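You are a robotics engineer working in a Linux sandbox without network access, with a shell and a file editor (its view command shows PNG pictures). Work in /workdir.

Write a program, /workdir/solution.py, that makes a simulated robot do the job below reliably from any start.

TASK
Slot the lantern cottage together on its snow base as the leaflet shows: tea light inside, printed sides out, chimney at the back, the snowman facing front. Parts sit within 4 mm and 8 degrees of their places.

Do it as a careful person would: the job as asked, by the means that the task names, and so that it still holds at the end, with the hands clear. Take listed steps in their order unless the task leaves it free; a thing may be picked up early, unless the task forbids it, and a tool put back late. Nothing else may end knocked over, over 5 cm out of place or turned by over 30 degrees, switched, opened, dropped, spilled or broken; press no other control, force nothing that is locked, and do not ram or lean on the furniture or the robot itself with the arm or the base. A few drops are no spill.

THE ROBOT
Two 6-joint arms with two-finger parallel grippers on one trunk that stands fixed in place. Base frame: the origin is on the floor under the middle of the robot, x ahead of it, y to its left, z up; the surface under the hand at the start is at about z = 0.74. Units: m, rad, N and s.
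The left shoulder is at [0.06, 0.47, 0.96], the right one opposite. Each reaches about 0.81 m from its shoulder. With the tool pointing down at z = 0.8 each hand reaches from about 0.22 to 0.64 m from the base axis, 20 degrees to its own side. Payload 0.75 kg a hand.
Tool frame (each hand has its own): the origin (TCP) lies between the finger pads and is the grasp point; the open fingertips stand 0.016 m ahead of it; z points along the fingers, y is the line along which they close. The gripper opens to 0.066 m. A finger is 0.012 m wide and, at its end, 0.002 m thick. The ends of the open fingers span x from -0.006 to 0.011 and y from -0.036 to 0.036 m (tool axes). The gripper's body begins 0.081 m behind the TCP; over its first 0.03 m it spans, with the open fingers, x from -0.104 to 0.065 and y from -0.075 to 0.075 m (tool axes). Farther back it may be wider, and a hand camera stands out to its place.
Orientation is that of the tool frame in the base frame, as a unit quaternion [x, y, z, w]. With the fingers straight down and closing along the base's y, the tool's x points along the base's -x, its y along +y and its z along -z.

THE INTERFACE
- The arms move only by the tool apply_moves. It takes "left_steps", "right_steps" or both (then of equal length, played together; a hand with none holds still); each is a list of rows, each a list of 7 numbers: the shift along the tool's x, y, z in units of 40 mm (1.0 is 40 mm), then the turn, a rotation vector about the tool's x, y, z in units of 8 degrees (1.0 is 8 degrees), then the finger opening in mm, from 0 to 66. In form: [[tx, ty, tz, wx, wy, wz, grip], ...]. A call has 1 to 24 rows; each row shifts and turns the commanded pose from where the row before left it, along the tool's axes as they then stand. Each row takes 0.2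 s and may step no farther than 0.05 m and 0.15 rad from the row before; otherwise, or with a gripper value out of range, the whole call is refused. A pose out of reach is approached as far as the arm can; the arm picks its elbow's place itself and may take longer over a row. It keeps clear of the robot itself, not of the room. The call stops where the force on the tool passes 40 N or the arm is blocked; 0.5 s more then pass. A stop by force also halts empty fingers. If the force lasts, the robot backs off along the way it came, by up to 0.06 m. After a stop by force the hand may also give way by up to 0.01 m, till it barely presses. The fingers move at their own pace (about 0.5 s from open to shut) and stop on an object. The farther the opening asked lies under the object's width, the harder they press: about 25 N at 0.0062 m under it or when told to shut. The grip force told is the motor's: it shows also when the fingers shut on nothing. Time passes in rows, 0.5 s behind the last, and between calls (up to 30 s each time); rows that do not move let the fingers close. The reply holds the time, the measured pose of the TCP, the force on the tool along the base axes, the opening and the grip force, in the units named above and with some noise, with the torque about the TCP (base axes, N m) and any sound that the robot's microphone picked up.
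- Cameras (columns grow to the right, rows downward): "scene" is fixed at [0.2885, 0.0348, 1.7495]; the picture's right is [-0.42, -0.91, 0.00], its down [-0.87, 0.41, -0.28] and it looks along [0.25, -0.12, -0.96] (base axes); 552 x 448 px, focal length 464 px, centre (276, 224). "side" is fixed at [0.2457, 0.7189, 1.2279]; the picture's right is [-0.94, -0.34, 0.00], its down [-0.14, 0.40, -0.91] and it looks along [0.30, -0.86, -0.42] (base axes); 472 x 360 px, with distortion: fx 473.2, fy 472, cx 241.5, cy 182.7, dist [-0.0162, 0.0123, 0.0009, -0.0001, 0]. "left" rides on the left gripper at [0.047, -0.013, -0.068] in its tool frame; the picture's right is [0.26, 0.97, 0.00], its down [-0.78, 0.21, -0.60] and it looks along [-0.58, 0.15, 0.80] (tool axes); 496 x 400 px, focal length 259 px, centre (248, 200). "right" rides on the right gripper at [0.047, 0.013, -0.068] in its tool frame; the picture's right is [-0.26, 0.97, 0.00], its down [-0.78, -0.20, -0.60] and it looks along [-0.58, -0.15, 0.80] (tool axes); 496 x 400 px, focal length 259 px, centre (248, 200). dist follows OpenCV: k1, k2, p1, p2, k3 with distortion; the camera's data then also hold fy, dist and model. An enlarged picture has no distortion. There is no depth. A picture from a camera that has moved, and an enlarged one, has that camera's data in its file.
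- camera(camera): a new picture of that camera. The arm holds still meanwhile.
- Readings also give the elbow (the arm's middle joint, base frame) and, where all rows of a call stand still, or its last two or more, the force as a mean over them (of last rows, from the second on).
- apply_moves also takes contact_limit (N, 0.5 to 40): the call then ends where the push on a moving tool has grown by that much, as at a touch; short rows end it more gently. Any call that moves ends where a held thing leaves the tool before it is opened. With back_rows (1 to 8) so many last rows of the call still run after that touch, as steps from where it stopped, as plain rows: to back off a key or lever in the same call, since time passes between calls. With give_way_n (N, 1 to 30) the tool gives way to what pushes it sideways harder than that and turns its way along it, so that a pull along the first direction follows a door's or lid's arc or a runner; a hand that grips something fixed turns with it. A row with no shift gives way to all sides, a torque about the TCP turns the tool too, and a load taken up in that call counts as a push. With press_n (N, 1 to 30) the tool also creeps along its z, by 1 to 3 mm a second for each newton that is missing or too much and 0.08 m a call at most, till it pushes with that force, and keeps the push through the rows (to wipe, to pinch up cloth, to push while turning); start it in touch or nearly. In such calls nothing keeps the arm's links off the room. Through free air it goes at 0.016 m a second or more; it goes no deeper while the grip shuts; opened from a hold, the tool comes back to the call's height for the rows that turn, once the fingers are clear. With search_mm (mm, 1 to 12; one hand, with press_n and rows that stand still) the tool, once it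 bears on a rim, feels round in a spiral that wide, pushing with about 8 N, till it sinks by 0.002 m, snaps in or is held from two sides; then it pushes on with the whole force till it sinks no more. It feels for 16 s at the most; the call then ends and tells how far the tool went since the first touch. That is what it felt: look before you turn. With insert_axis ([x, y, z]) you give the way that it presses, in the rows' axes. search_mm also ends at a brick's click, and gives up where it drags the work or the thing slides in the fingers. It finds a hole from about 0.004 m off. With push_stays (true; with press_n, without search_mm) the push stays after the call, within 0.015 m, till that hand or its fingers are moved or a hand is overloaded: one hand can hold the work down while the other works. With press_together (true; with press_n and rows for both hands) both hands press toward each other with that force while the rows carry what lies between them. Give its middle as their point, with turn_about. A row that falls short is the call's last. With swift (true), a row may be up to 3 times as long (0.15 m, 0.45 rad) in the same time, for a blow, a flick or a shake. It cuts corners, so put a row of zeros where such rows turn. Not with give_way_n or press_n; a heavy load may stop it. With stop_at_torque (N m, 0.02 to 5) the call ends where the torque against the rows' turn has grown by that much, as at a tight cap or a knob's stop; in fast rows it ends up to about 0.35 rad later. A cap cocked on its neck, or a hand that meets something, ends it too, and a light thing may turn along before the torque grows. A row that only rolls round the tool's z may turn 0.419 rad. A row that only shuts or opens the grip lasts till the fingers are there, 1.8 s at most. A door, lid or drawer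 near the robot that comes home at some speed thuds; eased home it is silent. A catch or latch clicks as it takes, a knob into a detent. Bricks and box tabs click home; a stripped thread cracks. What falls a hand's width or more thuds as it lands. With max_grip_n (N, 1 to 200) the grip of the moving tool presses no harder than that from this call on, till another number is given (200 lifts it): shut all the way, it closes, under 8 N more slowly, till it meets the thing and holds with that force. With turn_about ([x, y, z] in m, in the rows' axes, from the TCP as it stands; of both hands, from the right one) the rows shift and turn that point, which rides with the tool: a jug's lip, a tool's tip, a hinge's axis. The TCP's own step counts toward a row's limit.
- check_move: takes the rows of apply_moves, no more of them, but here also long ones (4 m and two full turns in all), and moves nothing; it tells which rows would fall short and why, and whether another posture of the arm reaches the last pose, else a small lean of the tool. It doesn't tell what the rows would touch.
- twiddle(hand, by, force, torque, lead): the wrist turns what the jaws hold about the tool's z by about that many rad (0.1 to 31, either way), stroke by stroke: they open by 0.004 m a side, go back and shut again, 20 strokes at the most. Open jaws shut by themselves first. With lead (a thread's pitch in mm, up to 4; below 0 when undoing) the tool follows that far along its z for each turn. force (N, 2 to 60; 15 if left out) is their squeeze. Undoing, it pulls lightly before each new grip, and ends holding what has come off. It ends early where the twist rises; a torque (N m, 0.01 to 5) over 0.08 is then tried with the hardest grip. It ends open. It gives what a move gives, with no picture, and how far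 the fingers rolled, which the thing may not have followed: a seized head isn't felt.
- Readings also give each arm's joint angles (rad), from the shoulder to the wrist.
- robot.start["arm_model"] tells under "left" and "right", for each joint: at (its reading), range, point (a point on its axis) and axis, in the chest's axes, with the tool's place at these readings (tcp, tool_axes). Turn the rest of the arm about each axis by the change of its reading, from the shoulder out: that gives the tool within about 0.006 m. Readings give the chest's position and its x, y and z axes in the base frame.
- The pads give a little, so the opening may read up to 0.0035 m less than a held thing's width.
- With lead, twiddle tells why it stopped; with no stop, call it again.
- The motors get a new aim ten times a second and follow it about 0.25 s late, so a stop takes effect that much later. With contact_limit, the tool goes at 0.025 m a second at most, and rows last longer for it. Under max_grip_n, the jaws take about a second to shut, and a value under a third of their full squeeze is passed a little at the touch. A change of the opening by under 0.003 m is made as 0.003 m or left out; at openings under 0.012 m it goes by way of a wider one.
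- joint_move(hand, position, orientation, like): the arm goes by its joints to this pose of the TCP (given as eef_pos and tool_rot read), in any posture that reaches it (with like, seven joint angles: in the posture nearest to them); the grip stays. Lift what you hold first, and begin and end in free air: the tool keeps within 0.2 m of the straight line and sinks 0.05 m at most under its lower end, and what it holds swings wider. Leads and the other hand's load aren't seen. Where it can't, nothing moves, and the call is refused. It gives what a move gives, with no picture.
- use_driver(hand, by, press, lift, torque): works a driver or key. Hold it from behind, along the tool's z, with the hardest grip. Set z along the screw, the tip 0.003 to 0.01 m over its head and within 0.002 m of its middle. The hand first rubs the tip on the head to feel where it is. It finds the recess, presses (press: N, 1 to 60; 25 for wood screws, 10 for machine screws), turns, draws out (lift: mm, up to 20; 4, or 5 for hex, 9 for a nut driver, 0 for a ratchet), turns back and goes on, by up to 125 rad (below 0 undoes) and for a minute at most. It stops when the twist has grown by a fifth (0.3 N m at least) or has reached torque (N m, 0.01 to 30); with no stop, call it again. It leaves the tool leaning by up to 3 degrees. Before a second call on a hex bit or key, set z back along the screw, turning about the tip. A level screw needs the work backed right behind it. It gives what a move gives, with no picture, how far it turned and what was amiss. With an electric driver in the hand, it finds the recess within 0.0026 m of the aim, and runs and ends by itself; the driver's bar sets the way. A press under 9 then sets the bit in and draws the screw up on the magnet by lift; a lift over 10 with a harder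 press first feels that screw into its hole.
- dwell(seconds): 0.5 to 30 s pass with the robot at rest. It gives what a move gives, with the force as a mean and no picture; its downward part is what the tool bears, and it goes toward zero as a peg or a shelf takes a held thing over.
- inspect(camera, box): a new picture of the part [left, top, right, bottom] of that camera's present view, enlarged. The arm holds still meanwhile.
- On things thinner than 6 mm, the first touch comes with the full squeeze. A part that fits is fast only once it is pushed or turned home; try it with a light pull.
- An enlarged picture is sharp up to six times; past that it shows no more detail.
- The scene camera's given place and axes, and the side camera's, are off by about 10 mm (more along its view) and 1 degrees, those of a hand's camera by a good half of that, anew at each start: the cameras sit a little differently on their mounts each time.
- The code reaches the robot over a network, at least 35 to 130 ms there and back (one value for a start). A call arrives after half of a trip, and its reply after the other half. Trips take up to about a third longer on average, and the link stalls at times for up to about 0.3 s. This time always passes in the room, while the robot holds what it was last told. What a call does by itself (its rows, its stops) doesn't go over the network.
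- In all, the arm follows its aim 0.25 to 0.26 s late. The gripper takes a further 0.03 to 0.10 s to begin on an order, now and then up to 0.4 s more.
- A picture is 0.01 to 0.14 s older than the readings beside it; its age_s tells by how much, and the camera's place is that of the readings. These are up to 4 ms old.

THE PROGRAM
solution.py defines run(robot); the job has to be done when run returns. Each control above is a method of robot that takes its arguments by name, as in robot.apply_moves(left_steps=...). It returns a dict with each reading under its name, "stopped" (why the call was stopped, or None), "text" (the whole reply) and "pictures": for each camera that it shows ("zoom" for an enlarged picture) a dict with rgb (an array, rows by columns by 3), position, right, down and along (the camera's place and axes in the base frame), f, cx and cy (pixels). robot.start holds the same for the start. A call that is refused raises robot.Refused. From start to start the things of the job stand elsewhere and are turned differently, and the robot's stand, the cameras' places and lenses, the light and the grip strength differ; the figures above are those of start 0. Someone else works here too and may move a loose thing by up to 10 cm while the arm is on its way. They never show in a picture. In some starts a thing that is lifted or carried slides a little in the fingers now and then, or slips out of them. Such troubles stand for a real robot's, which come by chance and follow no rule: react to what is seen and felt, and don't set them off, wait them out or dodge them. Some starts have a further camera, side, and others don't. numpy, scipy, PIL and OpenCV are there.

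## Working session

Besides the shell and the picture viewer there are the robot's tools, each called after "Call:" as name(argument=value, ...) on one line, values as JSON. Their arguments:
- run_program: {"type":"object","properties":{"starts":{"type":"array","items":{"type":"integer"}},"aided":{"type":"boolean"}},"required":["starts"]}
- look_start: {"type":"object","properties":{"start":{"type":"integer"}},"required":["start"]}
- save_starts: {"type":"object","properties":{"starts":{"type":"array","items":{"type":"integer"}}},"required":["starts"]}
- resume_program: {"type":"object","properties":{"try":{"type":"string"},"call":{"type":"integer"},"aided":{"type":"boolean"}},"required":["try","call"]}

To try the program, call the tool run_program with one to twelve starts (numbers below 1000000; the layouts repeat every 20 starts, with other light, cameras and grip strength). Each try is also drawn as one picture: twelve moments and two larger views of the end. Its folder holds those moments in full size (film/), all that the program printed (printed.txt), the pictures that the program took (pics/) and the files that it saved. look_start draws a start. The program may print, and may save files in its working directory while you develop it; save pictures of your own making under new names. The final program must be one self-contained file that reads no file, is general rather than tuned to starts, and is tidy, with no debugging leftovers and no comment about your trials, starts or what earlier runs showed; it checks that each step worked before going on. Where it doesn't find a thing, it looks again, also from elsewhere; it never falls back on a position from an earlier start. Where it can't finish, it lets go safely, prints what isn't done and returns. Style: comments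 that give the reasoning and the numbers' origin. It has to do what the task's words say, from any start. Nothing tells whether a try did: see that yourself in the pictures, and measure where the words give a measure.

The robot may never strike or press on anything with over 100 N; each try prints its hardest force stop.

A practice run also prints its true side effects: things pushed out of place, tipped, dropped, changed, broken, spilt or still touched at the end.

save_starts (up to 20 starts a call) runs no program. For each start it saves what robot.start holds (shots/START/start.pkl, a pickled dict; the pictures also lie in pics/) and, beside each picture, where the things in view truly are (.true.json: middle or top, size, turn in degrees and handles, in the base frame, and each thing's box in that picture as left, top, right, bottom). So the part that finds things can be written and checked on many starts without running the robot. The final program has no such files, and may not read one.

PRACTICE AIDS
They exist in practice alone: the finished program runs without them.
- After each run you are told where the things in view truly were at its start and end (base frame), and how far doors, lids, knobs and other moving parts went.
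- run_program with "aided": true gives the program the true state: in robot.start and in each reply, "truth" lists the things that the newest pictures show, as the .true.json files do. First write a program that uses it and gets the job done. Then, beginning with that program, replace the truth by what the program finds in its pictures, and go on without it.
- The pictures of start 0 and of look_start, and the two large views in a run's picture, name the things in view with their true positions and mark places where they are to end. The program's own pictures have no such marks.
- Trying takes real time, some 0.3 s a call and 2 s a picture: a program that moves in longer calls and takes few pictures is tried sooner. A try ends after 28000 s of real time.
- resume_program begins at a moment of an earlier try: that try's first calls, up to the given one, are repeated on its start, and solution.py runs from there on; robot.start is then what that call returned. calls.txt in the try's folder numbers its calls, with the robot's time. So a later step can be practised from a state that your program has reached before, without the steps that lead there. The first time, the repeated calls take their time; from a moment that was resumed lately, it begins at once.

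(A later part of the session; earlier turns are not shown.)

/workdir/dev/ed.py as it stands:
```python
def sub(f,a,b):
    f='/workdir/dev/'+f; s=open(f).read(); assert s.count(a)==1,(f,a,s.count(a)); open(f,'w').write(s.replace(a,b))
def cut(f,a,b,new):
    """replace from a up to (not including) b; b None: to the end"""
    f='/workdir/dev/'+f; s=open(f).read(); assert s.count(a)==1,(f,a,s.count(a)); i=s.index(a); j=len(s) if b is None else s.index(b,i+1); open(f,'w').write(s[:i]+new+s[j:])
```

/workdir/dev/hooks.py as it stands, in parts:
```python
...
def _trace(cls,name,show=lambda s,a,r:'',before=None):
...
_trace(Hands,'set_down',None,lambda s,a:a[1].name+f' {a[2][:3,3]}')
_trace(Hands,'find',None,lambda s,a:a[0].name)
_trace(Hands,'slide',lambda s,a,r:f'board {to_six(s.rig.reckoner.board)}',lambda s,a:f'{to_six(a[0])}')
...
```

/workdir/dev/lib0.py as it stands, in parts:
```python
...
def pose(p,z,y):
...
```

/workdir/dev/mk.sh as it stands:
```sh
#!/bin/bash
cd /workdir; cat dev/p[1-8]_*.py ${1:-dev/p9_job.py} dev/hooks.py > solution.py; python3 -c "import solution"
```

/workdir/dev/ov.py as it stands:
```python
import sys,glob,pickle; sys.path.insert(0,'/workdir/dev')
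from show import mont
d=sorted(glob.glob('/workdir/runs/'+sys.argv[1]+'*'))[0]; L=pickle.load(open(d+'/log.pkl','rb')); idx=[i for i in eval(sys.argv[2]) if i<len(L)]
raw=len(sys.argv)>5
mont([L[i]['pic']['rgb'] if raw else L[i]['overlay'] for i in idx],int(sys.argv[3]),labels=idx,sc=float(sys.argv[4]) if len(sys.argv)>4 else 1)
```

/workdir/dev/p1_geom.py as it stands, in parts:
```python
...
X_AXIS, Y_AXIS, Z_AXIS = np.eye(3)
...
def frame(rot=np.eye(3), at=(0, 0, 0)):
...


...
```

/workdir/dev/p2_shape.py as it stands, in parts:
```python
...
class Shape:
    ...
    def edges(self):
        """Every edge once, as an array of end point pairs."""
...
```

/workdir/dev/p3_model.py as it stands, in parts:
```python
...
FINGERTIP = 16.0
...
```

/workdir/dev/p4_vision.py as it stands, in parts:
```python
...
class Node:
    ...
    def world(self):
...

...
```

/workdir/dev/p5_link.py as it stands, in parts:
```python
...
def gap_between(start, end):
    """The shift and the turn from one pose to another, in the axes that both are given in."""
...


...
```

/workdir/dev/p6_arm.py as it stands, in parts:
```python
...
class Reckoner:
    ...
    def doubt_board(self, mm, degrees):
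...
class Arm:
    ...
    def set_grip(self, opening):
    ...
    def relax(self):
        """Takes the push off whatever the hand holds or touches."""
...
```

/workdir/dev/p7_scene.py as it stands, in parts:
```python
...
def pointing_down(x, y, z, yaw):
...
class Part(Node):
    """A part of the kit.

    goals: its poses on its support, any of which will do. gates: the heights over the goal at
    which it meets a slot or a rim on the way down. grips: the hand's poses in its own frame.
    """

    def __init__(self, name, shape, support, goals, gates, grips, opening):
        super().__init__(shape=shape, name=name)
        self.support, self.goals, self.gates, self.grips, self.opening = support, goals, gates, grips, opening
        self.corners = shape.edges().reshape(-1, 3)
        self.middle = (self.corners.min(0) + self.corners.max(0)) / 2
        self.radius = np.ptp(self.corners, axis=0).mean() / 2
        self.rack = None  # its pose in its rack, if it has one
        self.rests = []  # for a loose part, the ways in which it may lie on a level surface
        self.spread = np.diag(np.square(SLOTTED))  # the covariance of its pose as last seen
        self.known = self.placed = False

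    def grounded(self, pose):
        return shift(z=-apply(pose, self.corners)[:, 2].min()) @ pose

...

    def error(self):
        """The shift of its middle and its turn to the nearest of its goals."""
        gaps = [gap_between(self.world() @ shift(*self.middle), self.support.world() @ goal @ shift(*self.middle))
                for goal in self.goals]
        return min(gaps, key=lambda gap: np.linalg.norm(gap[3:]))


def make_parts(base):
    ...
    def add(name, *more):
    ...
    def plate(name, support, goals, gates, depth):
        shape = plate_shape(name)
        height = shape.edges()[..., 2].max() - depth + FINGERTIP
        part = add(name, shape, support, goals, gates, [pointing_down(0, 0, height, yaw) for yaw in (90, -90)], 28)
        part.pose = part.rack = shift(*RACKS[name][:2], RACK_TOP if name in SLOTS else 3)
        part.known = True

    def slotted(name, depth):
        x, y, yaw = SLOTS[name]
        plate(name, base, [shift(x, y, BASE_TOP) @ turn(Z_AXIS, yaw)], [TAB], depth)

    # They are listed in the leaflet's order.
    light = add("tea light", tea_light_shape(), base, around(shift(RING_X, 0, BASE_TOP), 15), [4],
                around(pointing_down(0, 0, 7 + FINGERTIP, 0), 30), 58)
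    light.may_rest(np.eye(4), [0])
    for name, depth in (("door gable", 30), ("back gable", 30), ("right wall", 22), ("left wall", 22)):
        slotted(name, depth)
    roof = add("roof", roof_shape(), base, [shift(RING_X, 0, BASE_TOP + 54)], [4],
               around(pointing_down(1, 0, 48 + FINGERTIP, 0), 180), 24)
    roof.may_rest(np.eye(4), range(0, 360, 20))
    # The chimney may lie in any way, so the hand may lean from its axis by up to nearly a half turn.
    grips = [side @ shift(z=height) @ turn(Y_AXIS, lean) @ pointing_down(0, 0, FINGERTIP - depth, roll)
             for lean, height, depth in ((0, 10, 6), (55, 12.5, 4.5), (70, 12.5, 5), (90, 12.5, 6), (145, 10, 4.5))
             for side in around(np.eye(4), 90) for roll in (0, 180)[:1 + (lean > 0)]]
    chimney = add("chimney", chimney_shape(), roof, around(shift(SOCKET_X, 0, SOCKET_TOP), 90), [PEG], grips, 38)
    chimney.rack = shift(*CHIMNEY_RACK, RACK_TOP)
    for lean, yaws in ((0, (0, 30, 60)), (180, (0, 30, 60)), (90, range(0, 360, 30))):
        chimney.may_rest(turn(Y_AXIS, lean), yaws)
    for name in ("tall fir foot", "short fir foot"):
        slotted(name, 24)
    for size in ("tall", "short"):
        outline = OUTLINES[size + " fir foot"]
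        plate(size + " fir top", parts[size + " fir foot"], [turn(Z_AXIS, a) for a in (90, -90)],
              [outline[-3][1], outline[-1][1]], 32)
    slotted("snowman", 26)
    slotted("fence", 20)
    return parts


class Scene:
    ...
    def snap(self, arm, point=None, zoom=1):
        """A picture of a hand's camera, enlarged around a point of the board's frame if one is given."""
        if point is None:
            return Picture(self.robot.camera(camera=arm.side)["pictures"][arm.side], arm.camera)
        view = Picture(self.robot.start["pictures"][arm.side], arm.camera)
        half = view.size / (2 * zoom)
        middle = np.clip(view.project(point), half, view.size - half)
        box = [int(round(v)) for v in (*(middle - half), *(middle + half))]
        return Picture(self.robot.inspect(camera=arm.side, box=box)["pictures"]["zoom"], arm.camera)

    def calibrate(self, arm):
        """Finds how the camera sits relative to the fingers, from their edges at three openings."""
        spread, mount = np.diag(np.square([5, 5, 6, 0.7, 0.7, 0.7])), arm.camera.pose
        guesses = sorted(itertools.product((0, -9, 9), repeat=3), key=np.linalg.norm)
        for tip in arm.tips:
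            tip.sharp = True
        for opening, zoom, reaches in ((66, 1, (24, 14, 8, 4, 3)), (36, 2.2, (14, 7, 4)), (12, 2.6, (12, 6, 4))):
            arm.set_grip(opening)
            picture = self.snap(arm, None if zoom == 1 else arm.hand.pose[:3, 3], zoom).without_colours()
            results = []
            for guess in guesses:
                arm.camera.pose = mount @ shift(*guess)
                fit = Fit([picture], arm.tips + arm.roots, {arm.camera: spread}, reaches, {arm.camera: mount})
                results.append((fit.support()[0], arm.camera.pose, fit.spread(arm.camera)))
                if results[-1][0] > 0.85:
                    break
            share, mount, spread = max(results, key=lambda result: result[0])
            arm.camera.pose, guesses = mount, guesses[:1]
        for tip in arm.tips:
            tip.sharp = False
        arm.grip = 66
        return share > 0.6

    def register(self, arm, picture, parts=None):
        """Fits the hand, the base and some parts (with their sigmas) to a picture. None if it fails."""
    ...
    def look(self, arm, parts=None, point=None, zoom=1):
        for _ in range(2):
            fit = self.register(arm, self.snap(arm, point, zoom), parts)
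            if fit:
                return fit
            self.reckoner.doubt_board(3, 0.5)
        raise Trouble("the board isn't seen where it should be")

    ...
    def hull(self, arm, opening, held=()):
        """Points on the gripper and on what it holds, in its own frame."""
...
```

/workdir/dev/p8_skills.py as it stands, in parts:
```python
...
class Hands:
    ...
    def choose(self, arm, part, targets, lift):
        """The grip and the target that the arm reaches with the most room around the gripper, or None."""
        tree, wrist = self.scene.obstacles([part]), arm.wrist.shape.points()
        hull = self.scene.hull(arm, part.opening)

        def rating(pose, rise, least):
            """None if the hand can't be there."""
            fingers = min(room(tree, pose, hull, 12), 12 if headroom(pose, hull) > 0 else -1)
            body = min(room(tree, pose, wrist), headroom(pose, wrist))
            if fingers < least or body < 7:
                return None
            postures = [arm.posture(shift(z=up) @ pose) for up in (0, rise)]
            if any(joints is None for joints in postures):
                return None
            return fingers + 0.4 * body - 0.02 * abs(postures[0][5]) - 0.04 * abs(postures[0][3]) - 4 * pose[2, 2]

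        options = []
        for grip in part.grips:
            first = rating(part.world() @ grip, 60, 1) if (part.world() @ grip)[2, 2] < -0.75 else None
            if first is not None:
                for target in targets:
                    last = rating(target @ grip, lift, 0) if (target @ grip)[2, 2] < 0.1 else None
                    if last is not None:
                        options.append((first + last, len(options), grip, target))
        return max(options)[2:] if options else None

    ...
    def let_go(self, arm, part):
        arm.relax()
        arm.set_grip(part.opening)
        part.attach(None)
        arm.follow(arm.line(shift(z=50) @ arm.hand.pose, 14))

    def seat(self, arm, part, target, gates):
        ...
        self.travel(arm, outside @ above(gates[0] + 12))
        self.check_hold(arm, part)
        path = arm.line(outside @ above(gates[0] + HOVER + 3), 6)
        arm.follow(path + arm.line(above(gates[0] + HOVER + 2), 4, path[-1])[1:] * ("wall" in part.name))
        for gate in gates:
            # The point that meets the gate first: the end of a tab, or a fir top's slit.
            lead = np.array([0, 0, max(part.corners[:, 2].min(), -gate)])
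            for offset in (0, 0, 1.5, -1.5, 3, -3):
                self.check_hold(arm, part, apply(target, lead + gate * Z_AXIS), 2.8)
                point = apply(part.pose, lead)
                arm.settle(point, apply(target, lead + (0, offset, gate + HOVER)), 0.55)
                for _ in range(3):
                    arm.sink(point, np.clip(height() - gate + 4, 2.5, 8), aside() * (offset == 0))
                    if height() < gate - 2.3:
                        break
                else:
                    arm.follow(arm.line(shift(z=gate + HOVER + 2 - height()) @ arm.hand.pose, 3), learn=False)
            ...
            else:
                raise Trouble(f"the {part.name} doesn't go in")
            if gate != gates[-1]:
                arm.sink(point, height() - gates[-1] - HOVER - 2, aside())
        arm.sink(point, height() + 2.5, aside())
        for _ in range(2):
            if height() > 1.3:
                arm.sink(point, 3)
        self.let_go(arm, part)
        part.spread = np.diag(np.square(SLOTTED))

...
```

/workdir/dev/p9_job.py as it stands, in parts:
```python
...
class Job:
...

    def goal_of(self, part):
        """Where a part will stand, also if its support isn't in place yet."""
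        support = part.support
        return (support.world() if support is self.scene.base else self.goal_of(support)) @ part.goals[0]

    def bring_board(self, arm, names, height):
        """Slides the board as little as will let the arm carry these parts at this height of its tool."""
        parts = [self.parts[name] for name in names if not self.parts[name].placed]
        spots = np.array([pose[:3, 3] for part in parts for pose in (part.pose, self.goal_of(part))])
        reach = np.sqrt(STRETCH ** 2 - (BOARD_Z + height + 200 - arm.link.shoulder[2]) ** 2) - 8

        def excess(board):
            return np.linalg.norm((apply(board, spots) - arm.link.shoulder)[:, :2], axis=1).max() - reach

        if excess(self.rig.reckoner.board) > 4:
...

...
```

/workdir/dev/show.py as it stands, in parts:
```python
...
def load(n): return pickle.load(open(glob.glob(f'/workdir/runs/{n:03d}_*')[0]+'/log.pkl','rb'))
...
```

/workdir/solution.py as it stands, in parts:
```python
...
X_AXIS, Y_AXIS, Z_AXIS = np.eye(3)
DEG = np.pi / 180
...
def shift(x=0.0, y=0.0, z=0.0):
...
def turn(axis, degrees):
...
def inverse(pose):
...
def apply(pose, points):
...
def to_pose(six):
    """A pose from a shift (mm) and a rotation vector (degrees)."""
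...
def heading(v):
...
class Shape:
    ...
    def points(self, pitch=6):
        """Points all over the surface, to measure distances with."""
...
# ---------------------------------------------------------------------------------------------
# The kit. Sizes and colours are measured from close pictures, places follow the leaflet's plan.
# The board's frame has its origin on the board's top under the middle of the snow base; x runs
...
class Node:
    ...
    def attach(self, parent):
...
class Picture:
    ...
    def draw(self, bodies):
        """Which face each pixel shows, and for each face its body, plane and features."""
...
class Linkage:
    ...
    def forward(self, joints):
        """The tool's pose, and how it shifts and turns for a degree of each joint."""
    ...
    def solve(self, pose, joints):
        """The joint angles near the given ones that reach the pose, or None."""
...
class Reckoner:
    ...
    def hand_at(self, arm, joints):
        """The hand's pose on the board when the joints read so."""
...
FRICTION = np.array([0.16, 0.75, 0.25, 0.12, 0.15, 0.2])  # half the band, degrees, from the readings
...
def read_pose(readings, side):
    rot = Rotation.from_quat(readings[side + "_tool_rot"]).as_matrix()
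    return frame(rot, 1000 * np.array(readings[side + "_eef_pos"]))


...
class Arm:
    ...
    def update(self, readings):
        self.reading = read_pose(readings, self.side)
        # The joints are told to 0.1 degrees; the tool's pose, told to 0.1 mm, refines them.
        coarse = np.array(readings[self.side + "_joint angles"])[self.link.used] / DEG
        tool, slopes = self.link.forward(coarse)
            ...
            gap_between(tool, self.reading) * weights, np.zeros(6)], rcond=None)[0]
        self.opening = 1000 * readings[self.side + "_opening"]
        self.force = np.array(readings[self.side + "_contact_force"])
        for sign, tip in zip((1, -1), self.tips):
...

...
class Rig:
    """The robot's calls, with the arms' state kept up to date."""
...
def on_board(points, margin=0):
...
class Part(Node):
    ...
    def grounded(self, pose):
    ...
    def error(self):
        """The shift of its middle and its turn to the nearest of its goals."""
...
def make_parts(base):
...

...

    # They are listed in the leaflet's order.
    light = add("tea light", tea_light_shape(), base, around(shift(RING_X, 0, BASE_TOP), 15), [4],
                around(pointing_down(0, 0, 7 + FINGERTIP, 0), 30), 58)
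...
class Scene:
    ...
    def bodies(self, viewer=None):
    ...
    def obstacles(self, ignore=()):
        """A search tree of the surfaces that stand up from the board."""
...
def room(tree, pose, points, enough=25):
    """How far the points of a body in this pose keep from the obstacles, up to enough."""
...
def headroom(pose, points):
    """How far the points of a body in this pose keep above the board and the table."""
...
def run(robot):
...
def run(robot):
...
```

```bash
cd /workdir && cat > dev/mock.py <<'E'
import sys,os,json,glob,pickle
src=open('/workdir/solution.py').read(); exec(compile(src,'solution.py','exec'))
BASES={0:(570,-40),1:(420,-40),2:(470,-90),3:(520,-40),7:(520,-140),10:(470,-140),13:(520,-40),18:(520,-40),14:(470,-90),16:(470,-90),15:(520,-90),17:(570,-40),19:(420,-90)}
class Refused(Exception): pass
class Mock:
    Refused=Refused
    def __init__(s,i):
        s.start=pickle.load(open(f'/workdir/shots/{i}/start.pkl','rb')); s.start.pop('truth',None); b=BASES.get(i,(470,-40)); s.t=0
        s.rig=Rig(s,shift(*b,750)); s.sc=Scene(s.rig); P=s.sc.parts; T={}; s.worst={}
        for f in glob.glob(f'/workdir/shots/{i}/pics/*.true.json'):
            for t in json.load(open(f))['things']: T[t['name']]=t
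        for n,m in(('battery tea light','tea light'),('snowy roof','roof'),('chimney','chimney')):
            t=T[n]; p=P[m]; p.known=True; c=np.array(t['centre'])*1000-[*b,750]; rot=turn(Z_AXIS,t['yaw']+90)
            if m=='roof': rot=turn(Y_AXIS,-t['tilt'])@rot
            if m=='chimney': rot=turn(Z_AXIS,{11:90,18:-14}.get(i,t['yaw']))@turn(Y_AXIS,{11:-90,18:-108}.get(i,t['tilt']))
            p.pose=shift(*c)@rot@shift(*-p.middle)
        s.aq={a:a.joints.copy() for a in s.rig.arms}; s.holding=None
    def reply(s):
        r=dict(t=s.t,stopped=None,text='')
        for a in s.rig.arms:
            T=a.link.forward(a.joints)[0]; q=np.zeros(7); q[a.link.used]=a.joints*DEG
            r.update({a.side+'_eef_pos':T[:3,3]/1000,a.side+'_tool_rot':Rotation.from_matrix(T[:3,:3]).as_quat(),a.side+'_joint angles':q,a.side+'_opening':a.opening/1000,a.side+'_contact_force':[0,0,0]})
        return r
    def apply_moves(s,left_steps=None,right_steps=None):
        n=len(left_steps or right_steps); assert 1<=n<=24; s.t+=.2*n+.6; P=s.sc.parts
        old={a:a.link.forward(a.joints)[0] for a in s.rig.arms}; sliding=all(12<a.opening<17 and a.grip==0 for a in s.rig.arms)
        for a,rows in zip(s.rig.arms,(left_steps,right_steps)):
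            held=[p for p in P.values() if p.parent is a.hand]; tree=s.sc.obstacles(held) if rows else None
            for row in rows or []:
                six=np.multiply(row[:6],[40,40,40,8,8,8]); assert np.linalg.norm(six[:3])<=50 and np.linalg.norm(six[3:])<=8.59,six
                a.aim=a.aim@to_pose(six); q=a.link.solve(a.aim,s.aq[a]); assert q is not None,'unreachable'
                assert ((q>a.link.limits[:,0])&(q<a.link.limits[:,1])).all(),q
                s.aq[a]=q; a.joints=np.clip(a.joints,q-a.sag-FRICTION,q-a.sag+FRICTION); a.hand.pose=s.rig.reckoner.hand_at(a,a.joints); a.grip=row[6]
                if not sliding:
                    w=min(room(tree,a.hand.pose,a.wrist.shape.points()),headroom(a.hand.pose,a.wrist.shape.points()))
                    if w<8: s.worst[CALLS[0]]=round(w,1)
            if not rows or sliding and a.grip==0: continue
            if a.grip>0:
                for p in held:
                    p.attach(None)
                    if p.name=='chimney' and -.7<p.pose[2,2]<-.1: p.pose=shift(*p.pose[:2,3])@p.grounded(turn(Z_AXIS,heading(p.pose[:3,2]))@turn(Y_AXIS,90))
                    elif p.rests and p.pose[2,3]<10 and on_board(p.pose[:3,3]): p.pose=p.grounded(p.pose)
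                a.opening=a.grip
            elif not held:
                d={p:np.linalg.norm(apply(inverse(a.hand.pose)@p.pose,p.shape.points())-[0,0,8],axis=1).min() for p in P.values()}; p=min(d,key=d.get)
                if apply(a.hand.pose,[0,0,16])[2]<10 and p.name not in('tea light','chimney') or d[p]>14: a.opening=15
                else: p.attach(a.hand); a.opening={'tea light':35,'chimney':11.9}.get(p.name,2.5); a.opening+=6*(p.name=='chimney')
            for sg,t in zip((1,-1),a.tips): t.pose=shift(y=sg*a.opening/2)
        if sliding:
            d=np.mean([apply(a.link.forward(a.joints)[0],[0,0,11])-apply(old[a],[0,0,11]) for a in s.rig.arms],0); s.rig.reckoner.board=shift(*d[:2])@s.rig.reckoner.board
            for a in s.rig.arms: a.hand.pose=s.rig.reckoner.hand_at(a,a.joints)
        l,r=s.rig.arms; g=np.linalg.norm(l.hand.pose[:2,3]-r.hand.pose[:2,3])
        if g<230: s.worst['hands%d'%CALLS[0]]=round(g)
        return s.reply()
    def shot(s,side,box=None):
        a=s.rig.arms[side=='right']; d=dict(s.start['pictures'][side])
        if box: z=496/(box[2]-box[0]); d.update(f=d['f']*z,cx=(d['cx']-box[0])*z,cy=(d['cy']-box[1])*z)
        ids,o,p,c=Picture(d,a.camera).draw(s.sc.bodies(a)); d['rgb']=c[ids].clip(0,255).astype('u1'); return d
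    def camera(s,camera): return dict(text='',pictures={camera:s.shot(camera)})
    def inspect(s,camera,box): return dict(text='',pictures={'zoom':s.shot(camera,box)})
i=int(sys.argv[1]); os.makedirs(f'/workdir/runs/mock{i}_',exist_ok=True); os.chdir(f'/workdir/runs/mock{i}_'); m=Mock(i); run(m)
print('layout',i,'sim',int(m.t),'close',m.worst,'maxerr',np.max([np.abs(p.error()) for p in m.sc.parts.values()],0),[l.split('[')[1][:16] for l in TR if l.startswith('slide')])
E
export OMP_NUM_THREADS=1; (timeout 550 python3 dev/mock.py 0 2>&1 | tail -12 & timeout 550 python3 dev/mock.py 2 2>&1 | tail -12; wait)
```

```text
c155 regfail 43; c156 regfail 44; c156 seat TROUBLE the board isn't seen where it should be; c156 EXC Trouble("the board isn't seen where it should be")
placed 5 real 40 cpu 40 calls 156 pics 45
layout 0 sim 223 close {} maxerr [174.2 273.  125.7   0.7   0.4  90. ] ['455.2 151.1 751.']
c159 regfail 43; c160 regfail 44; c160 seat TROUBLE the board isn't seen where it should be; c160 EXC Trouble("the board isn't seen where it should be")
placed 5 real 41 cpu 41 calls 160 pics 45
layout 2 sim 242 close {} maxerr [169.5 273.  135.3  90.    0.3  90. ] ['398.8  90.7 750.']
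```

```bash
cd /workdir && tail -32 runs/mock2_/trace.txt | grep -v '^  *[~^F]' | cut -c1-200 | head -16; python3 dev/ov.py mock2_ "[3,5,7,9,10,40,41,42,43]" 5 0.6
```

```text
  #38 c141 l z2.8 ok 0.96/174 dh [ 0.1  0.2 -0.7  0.1  0.1 -0.1] left wall 1.00/104 [-0.  -0.3  0.8 -0.1  0.3 -0. ]
  settle c142 True miss [-0.  0. -0.]
  sink c143 7.0 -> [24.7 41.  10.5] F [0 0 0]
  sink c144 7.5 -> [24.7 41.   3. ] F [0 0 0]
  set_grip c146 l 28 -> 28.0
  #39 c148 l z1.0 ok 0.96/362 dh [-0.   0.1  0.3  0.  -0.1  0. ] left wall 1.00/38 [-0.1  0.   0.  -0.1 -0.4  0.1]
  sits c148 left wall True [ 0.  -0.3  2.5 -0.2 -0.5 -0.2]
take c148 t226 roof lean 0
  travel c149 l to [-99.8 269.5 109. ] err [ 0.  0.  0.  0. -0. -0.] t230
  #40 c150 l z1.0 ok 0.99/153 dh [ 0.3 -0.5  0.1  0.2  0.   0.1] roof 0.99/119 [ 0.5  0.3  0.1 -0.1 -0.3 -0.3]
  set_grip c152 l 0 -> 2.5
  #41 c154 l z1.0 ok 0.99/108 dh [-0.1 -0.1 -0.1  0.   0.  -0. ] roof 0.95/103 [-0.   0.2 -0.1  0.1  0.1  0.2]
seat c154 t235 roof [25.   0.2 68.5]
  travel c156 l to [ 25.8   0.1 148.6] err [ 0.  0. -0. -0. -0. -0.] t242
  #42 c157 l z1.0 ok 0.93/205 dh [-0.7  1.3 -0.2  0.   0.  -0.1] roof 1.00/46 [-0.3 -0.1  0.2 -0.   0.2  0. ]
  #43 c159 l z2.8 FAIL 0.67/4 dh [0. 0. 0. 0. 0. 0.] roof 0.73/54 [0. 0. 0. 0. 0. 0.]
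```

View /tmp/a.png

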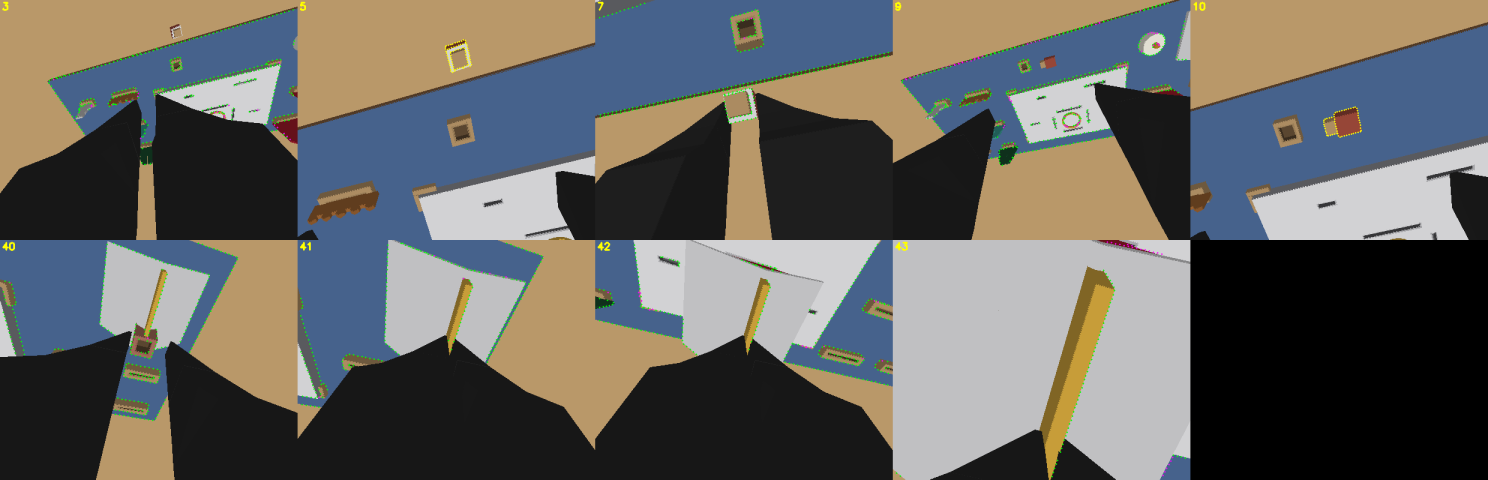

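```bash
cd /workdir && python3 - <<'E'
import sys; sys.path.insert(0,'/workdir/dev')
from ed import *
sub('p7_scene.py','''        for _ in range(2):
            fit = self.register(arm, self.snap(arm, point, zoom), parts)
            if fit:
                return fit
            self.reckoner.doubt_board(3, 0.5)
''','''        """Takes a picture and fits to it; if that fails, the whole view, and then with more doubt."""
        for attempt in range(3):
            fit = self.register(arm, self.snap(arm, point, 1 if attempt else zoom), parts)
            if fit:
                return fit
            if attempt or zoom == 1:
                self.reckoner.doubt_board(6, 1)
''')
sub('p7_scene.py','        if point is None:\n','        if zoom == 1:\n')
sub('p7_scene.py','self.snap(arm, None if zoom == 1 else arm.hand.pose[:3, 3], zoom)','self.snap(arm, arm.hand.pose[:3, 3], zoom)')
sub('p8_skills.py','lead + gate * Z_AXIS), 2.8)','lead + gate * Z_AXIS), 1 if part.name == "roof" else 2.8)')
sub('mock.py','''                    if p.name=='chimney' and''','''                    e=p.error()
                    if np.abs(e[:3]).max()<4: p.pose=shift(z=max(e[2],0))@p.pose
                    elif p.name=='chimney' and''')
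E
bash dev/mk.sh; export OMP_NUM_THREADS=1; for i in 0 2 7 11 18 16; do echo $i; done | xargs -P2 -I{} sh -c 'timeout 280 python3 dev/mock.py {} 2>&1 | tail -4'
```

```text
c322 EXC Trouble("the tall fir top doesn't stay in its place")
placed 9 real 60 cpu 60 calls 322 pics 88
layout 0 sim 459 close {233: np.float64(7.4), 234: np.float64(7.4), 235: np.float64(7.4), 236: np.float64(7.4)} maxerr [ 38.  250.   11.5   2.7   1.7  89.7] ['455.2 151.1 751.', ' 455.2 -223.9  7']
c327 EXC Trouble("the tall fir top doesn't stay in its place")
placed 9 real 61 cpu 60 calls 327 pics 88
layout 2 sim 489 close {237: np.float64(6.7), 238: np.float64(6.7), 239: np.float64(6.7), 240: np.float64(6.7)} maxerr [ 38.  250.   11.5   2.7   2.3  89.9] ['398.8  90.7 750.', ' 398.8 -164.3  7']
c309 EXC Trouble("the tall fir top doesn't stay in its place")
placed 9 real 55 cpu 54 calls 309 pics 83
layout 11 sim 464 close {219: np.float64(6.5), 220: np.float64(6.5), 221: np.float64(6.5), 222: np.float64(6.5)} maxerr [ 38.  250.   11.5   2.7   2.4  89.7] ['395.5  88.1 751.', ' 395.5 -161.9  7']
c322 EXC Trouble("the tall fir top doesn't stay in its place")
placed 9 real 59 cpu 58 calls 322 pics 88
layout 7 sim 466 close {233: np.float64(7.2), 234: np.float64(7.2), 235: np.float64(7.2), 236: np.float64(7.2)} maxerr [ 38.  250.   11.5   2.5   2.7  89.7] ['406.9 100.9 750.', ' 446.9 -214.1  7']
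c305 EXC Trouble("the tall fir top doesn't stay in its place")
placed 9 real 53 cpu 53 calls 305 pics 83
layout 16 sim 438 close {215: np.float64(7.2), 216: np.float64(7.2), 217: np.float64(7.2), 218: np.float64(7.2)} maxerr [ 38.  250.   11.5   2.8   1.9  89.6] ['395.8  89.2 751.', ' 400.8 -165.8  7']
c324 EXC Trouble("the tall fir top doesn't stay in its place")
placed 9 real 62 cpu 62 calls 324 pics 88
layout 18 sim 481 close {234: np.float64(6.1), 235: np.float64(6.1), 236: np.float64(6.1), 237: np.float64(6.1)} maxerr [ 38.  250.   11.5   2.5   2.6  89.8] ['405.7  97.  751.', ' 410.7 -173.   7']
```

```bash
cd /workdir && grep -n 'sits\|^take\|^seat\|slide' runs/mock11_/trace.txt | cut -c1-120 | tail -34; grep -A14 -m1 'seat.*tall fir top' runs/mock11_/trace.txt | cut -c1-170
```

```text
65:seat c78 t110 back gable [56.3  0.1 14.5]
74:  sits c90 back gable True [ 0.2  0.9  2.1 -0.7 -0.2 -0.2]
75:take c90 t129 right wall lean 0
80:seat c96 t138 right wall [ 25.3 -40.4  14.5]
90:  sits c109 right wall True [-0.6  0.2  2.4  0.2 -0.3  0.1]
91:take c109 t161 left wall lean 0
96:seat c116 t173 left wall [25.  40.5 14.5]
105:  sits c128 left wall True [-0.5  0.3  2.4  0.2 -0.3  0.3]
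106:take c128 t190 roof lean 0
111:seat c134 t199 roof [24.7  0.6 68.5]
120:  sits c146 roof True [-0.6 -0.3  1.3 -0.5 -0.4 -0.1]
121:take c146 t215 chimney lean 0
126:seat c152 t225 chimney [ 50.1   0.2 127. ]
135:  sits c167 chimney True [-1.   0.7  1.6 -2.1 -1.5  0.6]
136:slide c167 t257 [ 395.5 -161.9  751.3    0.     0.     0.7]
143:  slide c184 board [ 395.6 -162.8  749.7    0.     0.1   -0.1]
144:take c184 t289 tall fir foot lean 0
149:seat c190 t297 tall fir foot [25.3 88.1 14.5]
159:  sits c204 tall fir foot True [-0.9 -0.8  2.2  0.7 -0.5  0. ]
160:take c204 t321 short fir foot lean 0
165:seat c212 t339 short fir foot [ 14.9 -87.8  14.5]
174:  sits c223 short fir foot True [-0.2  0.5  2.2 -0.1 -0.5 -0. ]
175:take c223 t351 tall fir top lean 0
180:seat c230 t367 tall fir top [25.5 88.7 12.3]
193:  sits c246 tall fir top False [-1.4 -1.8  2.5  2.1 -1.7 -0.2]
194:take c246 t391 tall fir top lean 4
199:seat c252 t398 tall fir top [25.5 88.7 12.3]
212:  sits c267 tall fir top False [-1.8 -1.8  2.5  1.8 -2.   0. ]
213:take c267 t416 tall fir top lean 4
218:seat c273 t422 tall fir top [25.5 88.7 12.3]
231:  sits c288 tall fir top False [-1.8 -1.9  2.5  1.9 -1.9  0.1]
232:take c288 t440 tall fir top lean 4
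237:seat c294 t446 tall fir top [25.5 88.7 12.3]
250:  sits c309 tall fir top False [-1.9 -1.9  2.5  2.  -2.2 -0. ]
seat c230 t367 tall fir top [25.5 88.7 12.3]
  travel c232 r to [ 26.5  89.7 160.4] err [ 0.  0.  0.  0. -0.  0.] t376
  #61 c233 r z1.0 ok 0.91/298 dh [-0.3  0.6  0.6 -0.2 -0.1  0.1] tall fir top 0.94/30 [-0.   0.1 -0.   0.1 -0.   0.1]
  #62 c235 r z2.8 ok 0.92/243 dh [ 0.7  0.2 -0.9  0.1 -0.2  0.1] tall fir top 0.96/80 [ 0.2  0.2 -0.1  0.1 -0.1 -0.2]
  settle c236 True miss [-0. -0. -0.]
  sink c237 7.0 -> [25.7 89.1 63.3] F [0 0 0]
  sink c238 18.0 -> [25.6 88.9 45.3] F [0 0 0]
  #63 c239 r z2.8 ok 0.90/189 dh [-0.   0.1  0.1  0.1 -0.1 -0. ] tall fir top 0.96/66 [-0.  -0.   0.2 -0.   0.   0.1]
  settle c240 True miss [-0. -0. -0.]
  sink c241 7.0 -> [25.6 88.9 36.3] F [0 0 0]
  sink c242 26.5 -> [25.6 88.8  9.8] F [0 0 0]
  set_grip c244 r 28 -> 28.0
  #64 c246 r z1.0 ok 0.94/243 dh [ 0.  -0.3  0.5 -0.1 -0.  -0. ] tall fir top 0.82/23 [ 0.1 -0.1  0.1 -0.1  0.1  0.3]
  sits c246 tall fir top False [-1.4 -1.8  2.5  2.1 -1.7 -0.2]
take c246 t391 tall fir top lean 4
```

```bash
cd /workdir && python3 - <<'E'
import sys; sys.path.insert(0,'/workdir/dev')
from ed import *
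sub('p7_scene.py','''grips: the hand's poses in its own frame.
    """

    def __init__(self, name, shape, support, goals, gates, grips, opening):
        super().__init__(shape=shape, name=name)
        self.support, self.goals, self.gates, self.grips, self.opening = support, goals, gates, grips, opening
''','''grips: the hand's poses in its own frame.
    width: its size between the fingers.
    """

    def __init__(self, name, shape, support, goals, gates, grips, width):
        super().__init__(shape=shape, name=name)
        self.support, self.goals, self.gates, self.grips = support, goals, gates, grips
        self.opening, self.release = width + 22, width + 12  # to come at it, and to leave it in a tight place
''')
sub('p7_scene.py','for yaw in (90, -90)], 28)','for yaw in (90, -90)], 3)')
sub('p7_scene.py','0), 30), 58)','0), 30), 36)')
sub('p7_scene.py','0), 180), 24)','0), 180), 3)')
sub('p7_scene.py','grips, 38)','grips, 16)')
sub('p7_scene.py','''    for name in ("tall fir foot", "short fir foot"):
        slotted(name, 24)
''','''    slotted("tall fir foot", 20)
    slotted("short fir foot", 17)
''')
sub('p7_scene.py','outline[-1][1]], 32)','outline[-1][1]], 30)')
sub('p7_scene.py','slotted("fence", 20)','slotted("fence", 16)')
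sub('p7_scene.py','slotted("snowman", 26)','slotted("snowman", 23)')
sub('p7_scene.py','''    def error(self):
        """The shift of its middle and its turn to the nearest of its goals."""
        gaps = [gap_between(self.world() @ shift(*self.middle), self.support.world() @ goal @ shift(*self.middle))
''','''    def footing(self):
        """Where its support belongs, also if that isn't there yet."""
        support = self.support
        return support.footing() @ support.goals[0] if isinstance(support, Part) else support.world()

    def error(self):
        """The shift of its middle and its turn to the nearest of its places in the leaflet."""
        gaps = [gap_between(self.world() @ shift(*self.middle), self.footing() @ goal @ shift(*self.middle))
''')
cut('p9_job.py','    def goal_of','    def bring_board','')
sub('p9_job.py','self.goal_of(part))','part.footing() @ part.goals[0])')
sub('p8_skills.py','''        hull = self.scene.hull(arm, part.opening)

        def rating(pose, rise, least):
            """None if the hand can't be there."""
''','''        hulls = self.scene.hull(arm, part.opening), self.scene.hull(arm, part.release)

        def rating(pose, hull, rise, least):
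            """None if the hand can't be there."""
''')
sub('p8_skills.py','rating(part.world() @ grip, 60, 1)','rating(part.world() @ grip, hulls[0], 60, 1)')
sub('p8_skills.py','rating(target @ grip, lift, 0)','rating(target @ grip, hulls[1], lift, 0)')
sub('p8_skills.py','''        arm.relax()
        arm.set_grip(part.opening)''','''        arm.relax()
        arm.set_grip(part.release)''')
sub('p8_skills.py','''        self.let_go(arm, part)
        part.spread = np.diag''','''        self.let_go(arm, part)
        part.pose, part.spread = target, np.diag''')
sub('hooks.py',"_trace(Hands,'find'","_trace(Hands,'let_go',None,lambda s,a:f'err {a[1].error()}')\n_trace(Hands,'find'")
sub('mock.py','if w<8: s.worst[CALLS[0]]=round(w,1)','if w<12: s.worst[CUR()]=min(s.worst.get(CUR(),99),int(w))')
sub('mock.py','class Refused',"def CUR(): return [l for l in ['- - - -']+TR if l[:4] in('take','seat','slid','set_','- - ')][-1].split(' ',3)[3][:14]\nclass Refused")
E
bash dev/mk.sh; export OMP_NUM_THREADS=1; for i in 0 2 7 11 18 16; do echo $i; done | xargs -P2 -I{} sh -c 'timeout 280 python3 dev/mock.py {} 2>&1 | tail -4'
```

```text
placed 13 real 54 cpu 54 calls 336 pics 90
layout 0 sim 512 close {'[455.2 151.1 7': 10, 'short fir foot': 11, 'short fir top ': 7, 'snowman [-52.3': 11, 'fence [-55.2  ': 8} maxerr [2.8 2.  0.  2.1 2.6 1.3] ['455.2 151.1 751.', ' 455.2 -223.9  7', '555.2 -38.9 751.']

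placed 13 real 56 cpu 55 calls 338 pics 90
layout 2 sim 532 close {'[398.8  90.7 7': 10, 'short fir foot': 11, 'short fir top ': 5, 'snowman [-52. ': 11, 'fence [-55.2  ': 8} maxerr [2.3 1.8 0.  2.4 2.5 0.6] ['398.8  90.7 750.', ' 398.8 -164.3  7', '453.8 -89.3 750.']

placed 13 real 51 cpu 50 calls 320 pics 85
layout 11 sim 508 close {'[395.5  88.1 7': 10, 'short fir foot': 11, 'short fir top ': 5, 'snowman [-52. ': 11, 'fence [-55.2  ': 8} maxerr [2.5 2.4 0.  2.4 2.9 1.8] ['395.5  88.1 751.', ' 395.5 -161.9  7', '455.5 -36.9 751.']

placed 13 real 57 cpu 56 calls 339 pics 90
layout 7 sim 526 close {'[406.9 100.9 7': 10, 'short fir top ': 6, 'snowman [-51.7': 11, 'fence [-55.3  ': 7} maxerr [1.9 2.  4.5 2.  2.3 1.5] ['406.9 100.9 750.', ' 446.9 -214.1  7', ' 506.9 -139.1  7']

placed 13 real 53 cpu 52 calls 317 pics 85
layout 16 sim 482 close {'[395.8  89.2 7': 10, 'short fir top ': 6, 'snowman [-51.5': 11, 'fence [-55.   ': 8} maxerr [1.9 2.5 0.  2.4 2.  3.2] ['395.8  89.2 751.', ' 400.8 -165.8  7', '455.8 -90.8 751.']

placed 13 real 58 cpu 57 calls 338 pics 90
layout 18 sim 527 close {'[405.7  97.  7': 10, 'short fir foot': 11, 'short fir top ': 6, 'snowman [-51.7': 11, 'fence [-55.1  ': 8} maxerr [2.2 2.  4.2 2.5 2.6 0.6] ['405.7  97.  751.', ' 405.7 -173.   7', '505.7 -38.  751.']
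```

```bash
cd /workdir && python3 - <<'E'
import sys; sys.path.insert(0,'/workdir/dev')
from ed import *
sub('p7_scene.py','''        height = shape.edges()[..., 2].max() - depth + FINGERTIP
        part = add(name, shape, support, goals, gates, [pointing_down(0, 0, height, yaw) for yaw in (90, -90)], 3)
''','''        # The fingertips reach so deep from its top. Leaning a little keeps the hand off the house.
        grips = [shift(z=shape.edges()[..., 2].max() - depth) @ turn(X_AXIS, lean) @ pointing_down(0, 0, FINGERTIP, yaw)
                 for lean in (0, 15, -15) for yaw in (90, -90)]
        part = add(name, shape, support, goals, gates, grips, 3)
''')
sub('p8_skills.py','''            return fingers + 0.4 * body - 0.02 * abs(postures[0][5]) - 0.04 * abs(postures[0][3]) - 4 * pose[2, 2]''',
'''            strain = 0.02 * abs(postures[0][5]) + 0.04 * abs(postures[0][3]) + 25 * (1 + pose[2, 2])
            return fingers + min(body, 15) + 0.2 * body - strain''')
E
bash dev/mk.sh; export OMP_NUM_THREADS=1; for i in 2 11; do echo $i; done | xargs -P2 -I{} sh -c 'timeout 280 python3 dev/mock.py {} 2>&1 | tail -2'; grep '^take' runs/mock2_/trace.txt | cut -d' ' -f4- | tr '\n' ';'
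```

```text
placed 7 real 41 cpu 40 calls 192 pics 51
layout 11 sim 304 close {'[395.5  88.1 7': 10} maxerr [ 55.  368.   28.6   2.3   0.9  90. ] ['395.5  88.1 751.', ' 395.5 -161.9  7']
placed 7 real 44 cpu 44 calls 211 pics 56
layout 2 sim 333 close {'[398.8  90.7 7': 10} maxerr [ 55.  368.   28.5   1.5   1.   90. ] ['398.8  90.7 750.', ' 398.8 -164.3  7']
chimney lean 35;tea light lean 0;door gable lean 0;back gable lean 0;right wall lean 0;left wall lean 0;roof lean 0;chimney lean 35;tall fir foot lean 15;
```

Call:
run_program(starts=[13,2], aided=true)

```text
start 13: the program ran to its end; ended at 151 s after 99 calls; force stops 0; side effects: none; picture: runs/022_start13/film.png
truly, at the start (base frame, m): back gable middle [0.6, 0.245, 0.807], turned -90.0 degrees; door gable middle [0.6, 0.14, 0.807], turned -90.0 degrees; side wall middle [0.52, 0.245, 0.788], turned -90.0 degrees; side wall middle [0.52, 0.15, 0.788], turned -90.0 degrees; tall fir foot middle [0.6, -0.225, 0.786], turned -90.0 degrees; tall fir top middle [0.6, -0.32, 0.801], turned -90.0 degrees; short fir foot middle [0.52, -0.225, 0.78], turned -90.0 degrees; short fir top middle [0.52, -0.32, 0.791], turned -90.0 degrees; picket fence middle [0.43, -0.23, 0.774], turned -90.0 degrees; snowman middle [0.43, -0.32, 0.783], turned -90.0 degrees; battery tea light middle [0.415, 0.125, 0.767], turned 90.0 degrees; snowy roof middle [0.42, 0.23, 0.78], turned -90.0 degrees; chimney middle [0.395, -0.11, 0.768], turned -90.0 degrees; snow base middle [0.52, -0.04, 0.759], turned -90.0 degrees; blue project board middle [0.5, -0.04, 0.751], turned -90.0 degrees
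truly, at the end (base frame, m): back gable middle [0.488, 0.378, 0.807], turned -91.0 degrees; door gable middle [0.4, 0.094, 0.809], turned -91.0 degrees; side wall middle [0.408, 0.38, 0.788], turned -91.0 degrees; side wall middle [0.406, 0.285, 0.788], turned -91.0 degrees; tall fir foot middle [0.479, -0.092, 0.786], turned -91.0 degrees; tall fir top middle [0.477, -0.187, 0.801], turned -91.0 degrees; short fir foot middle [0.399, -0.09, 0.78], turned -91.0 degrees; short fir top middle [0.398, -0.185, 0.791], turned -91.0 degrees; picket fence middle [0.309, -0.094, 0.774], turned -91.0 degrees; snowman middle [0.307, -0.184, 0.783], turned -91.0 degrees; battery tea light middle [0.428, 0.094, 0.781], turned 74.0 degrees; snowy roof middle [0.307, 0.366, 0.78], turned -91.0 degrees; chimney middle [0.276, 0.027, 0.768], turned -91.0 degrees; snow base middle [0.403, 0.094, 0.759], turned -91.0 degrees; blue project board middle [0.383, 0.095, 0.751], turned -91.0 degrees; leaflet middle [0.791, -0.013, 0.873], turned -85.0 degrees
c99 take TROUBLE the door gable isn't where it was; c99 EXC Lost("the door gable isn't where it was")
placed 1 real 642 cpu 24 calls 99 pics 22

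start 2: the program ran to its end; ended at 161 s after 77 calls; force stops 0; side effects: none; picture: runs/022_start2/film.png
truly, at the start (base frame, m): back gable middle [0.55, 0.195, 0.807], turned -90.0 degrees; door gable middle [0.55, 0.09, 0.807], turned -90.0 degrees; side wall middle [0.47, 0.195, 0.788], turned -90.0 degrees; side wall middle [0.47, 0.1, 0.788], turned -90.0 degrees; tall fir foot middle [0.55, -0.275, 0.786], turned -90.0 degrees; tall fir top middle [0.55, -0.37, 0.801], turned -90.0 degrees; short fir foot middle [0.47, -0.275, 0.78], turned -90.0 degrees; short fir top middle [0.47, -0.37, 0.791], turned -90.0 degrees; picket fence middle [0.38, -0.28, 0.774], turned -90.0 degrees; snowman middle [0.38, -0.37, 0.783], turned -90.0 degrees; battery tea light middle [0.365, 0.075, 0.767], turned 90.0 degrees; snowy roof middle [0.37, 0.18, 0.78], turned -90.0 degrees; chimney middle [0.29, -0.15, 0.754], turned 92.0 degrees; snow base middle [0.47, -0.09, 0.759], turned -90.0 degrees; blue project board middle [0.45, -0.09, 0.751], turned -90.0 degrees
truly, at the end (base frame, m): back gable middle [0.55, 0.195, 0.807], turned -90.0 degrees; door gable middle [0.55, 0.09, 0.807], turned -90.0 degrees; side wall middle [0.47, 0.195, 0.788], turned -90.0 degrees; side wall middle [0.47, 0.1, 0.788], turned -90.0 degrees; tall fir foot middle [0.55, -0.275, 0.786], turned -90.0 degrees; tall fir top middle [0.55, -0.37, 0.801], turned -90.0 degrees; short fir foot middle [0.47, -0.275, 0.78], turned -90.0 degrees; short fir top middle [0.47, -0.37, 0.791], turned -90.0 degrees; picket fence middle [0.38, -0.28, 0.774], turned -90.0 degrees; snowman middle [0.38, -0.37, 0.783], turned -90.0 degrees; battery tea light middle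 [0.365, 0.075, 0.767], turned 90.0 degrees; snowy roof middle [0.37, 0.18, 0.78], turned -90.0 degrees; chimney middle [0.354, -0.115, 0.764], turned 91.0 degrees; blue project board middle [0.45, -0.09, 0.751], turned -90.0 degrees; snow base middle [0.47, -0.09, 0.759], turned -90.0 degrees; folded red t-shirt middle [0.445, 0.605, 0.771], turned -89.0 degrees
c27 take TROUBLE the chimney isn't in the hand; c39 take TROUBLE the chimney isn't in the hand; c50 take TROUBLE the chimney isn't in the hand; c60 take TROUBLE the chimney isn't in the hand; c77 EXC Trouble("the chimney doesn't stay on the board")
placed 0 real 554 cpu 47 calls 77 pics 25
```

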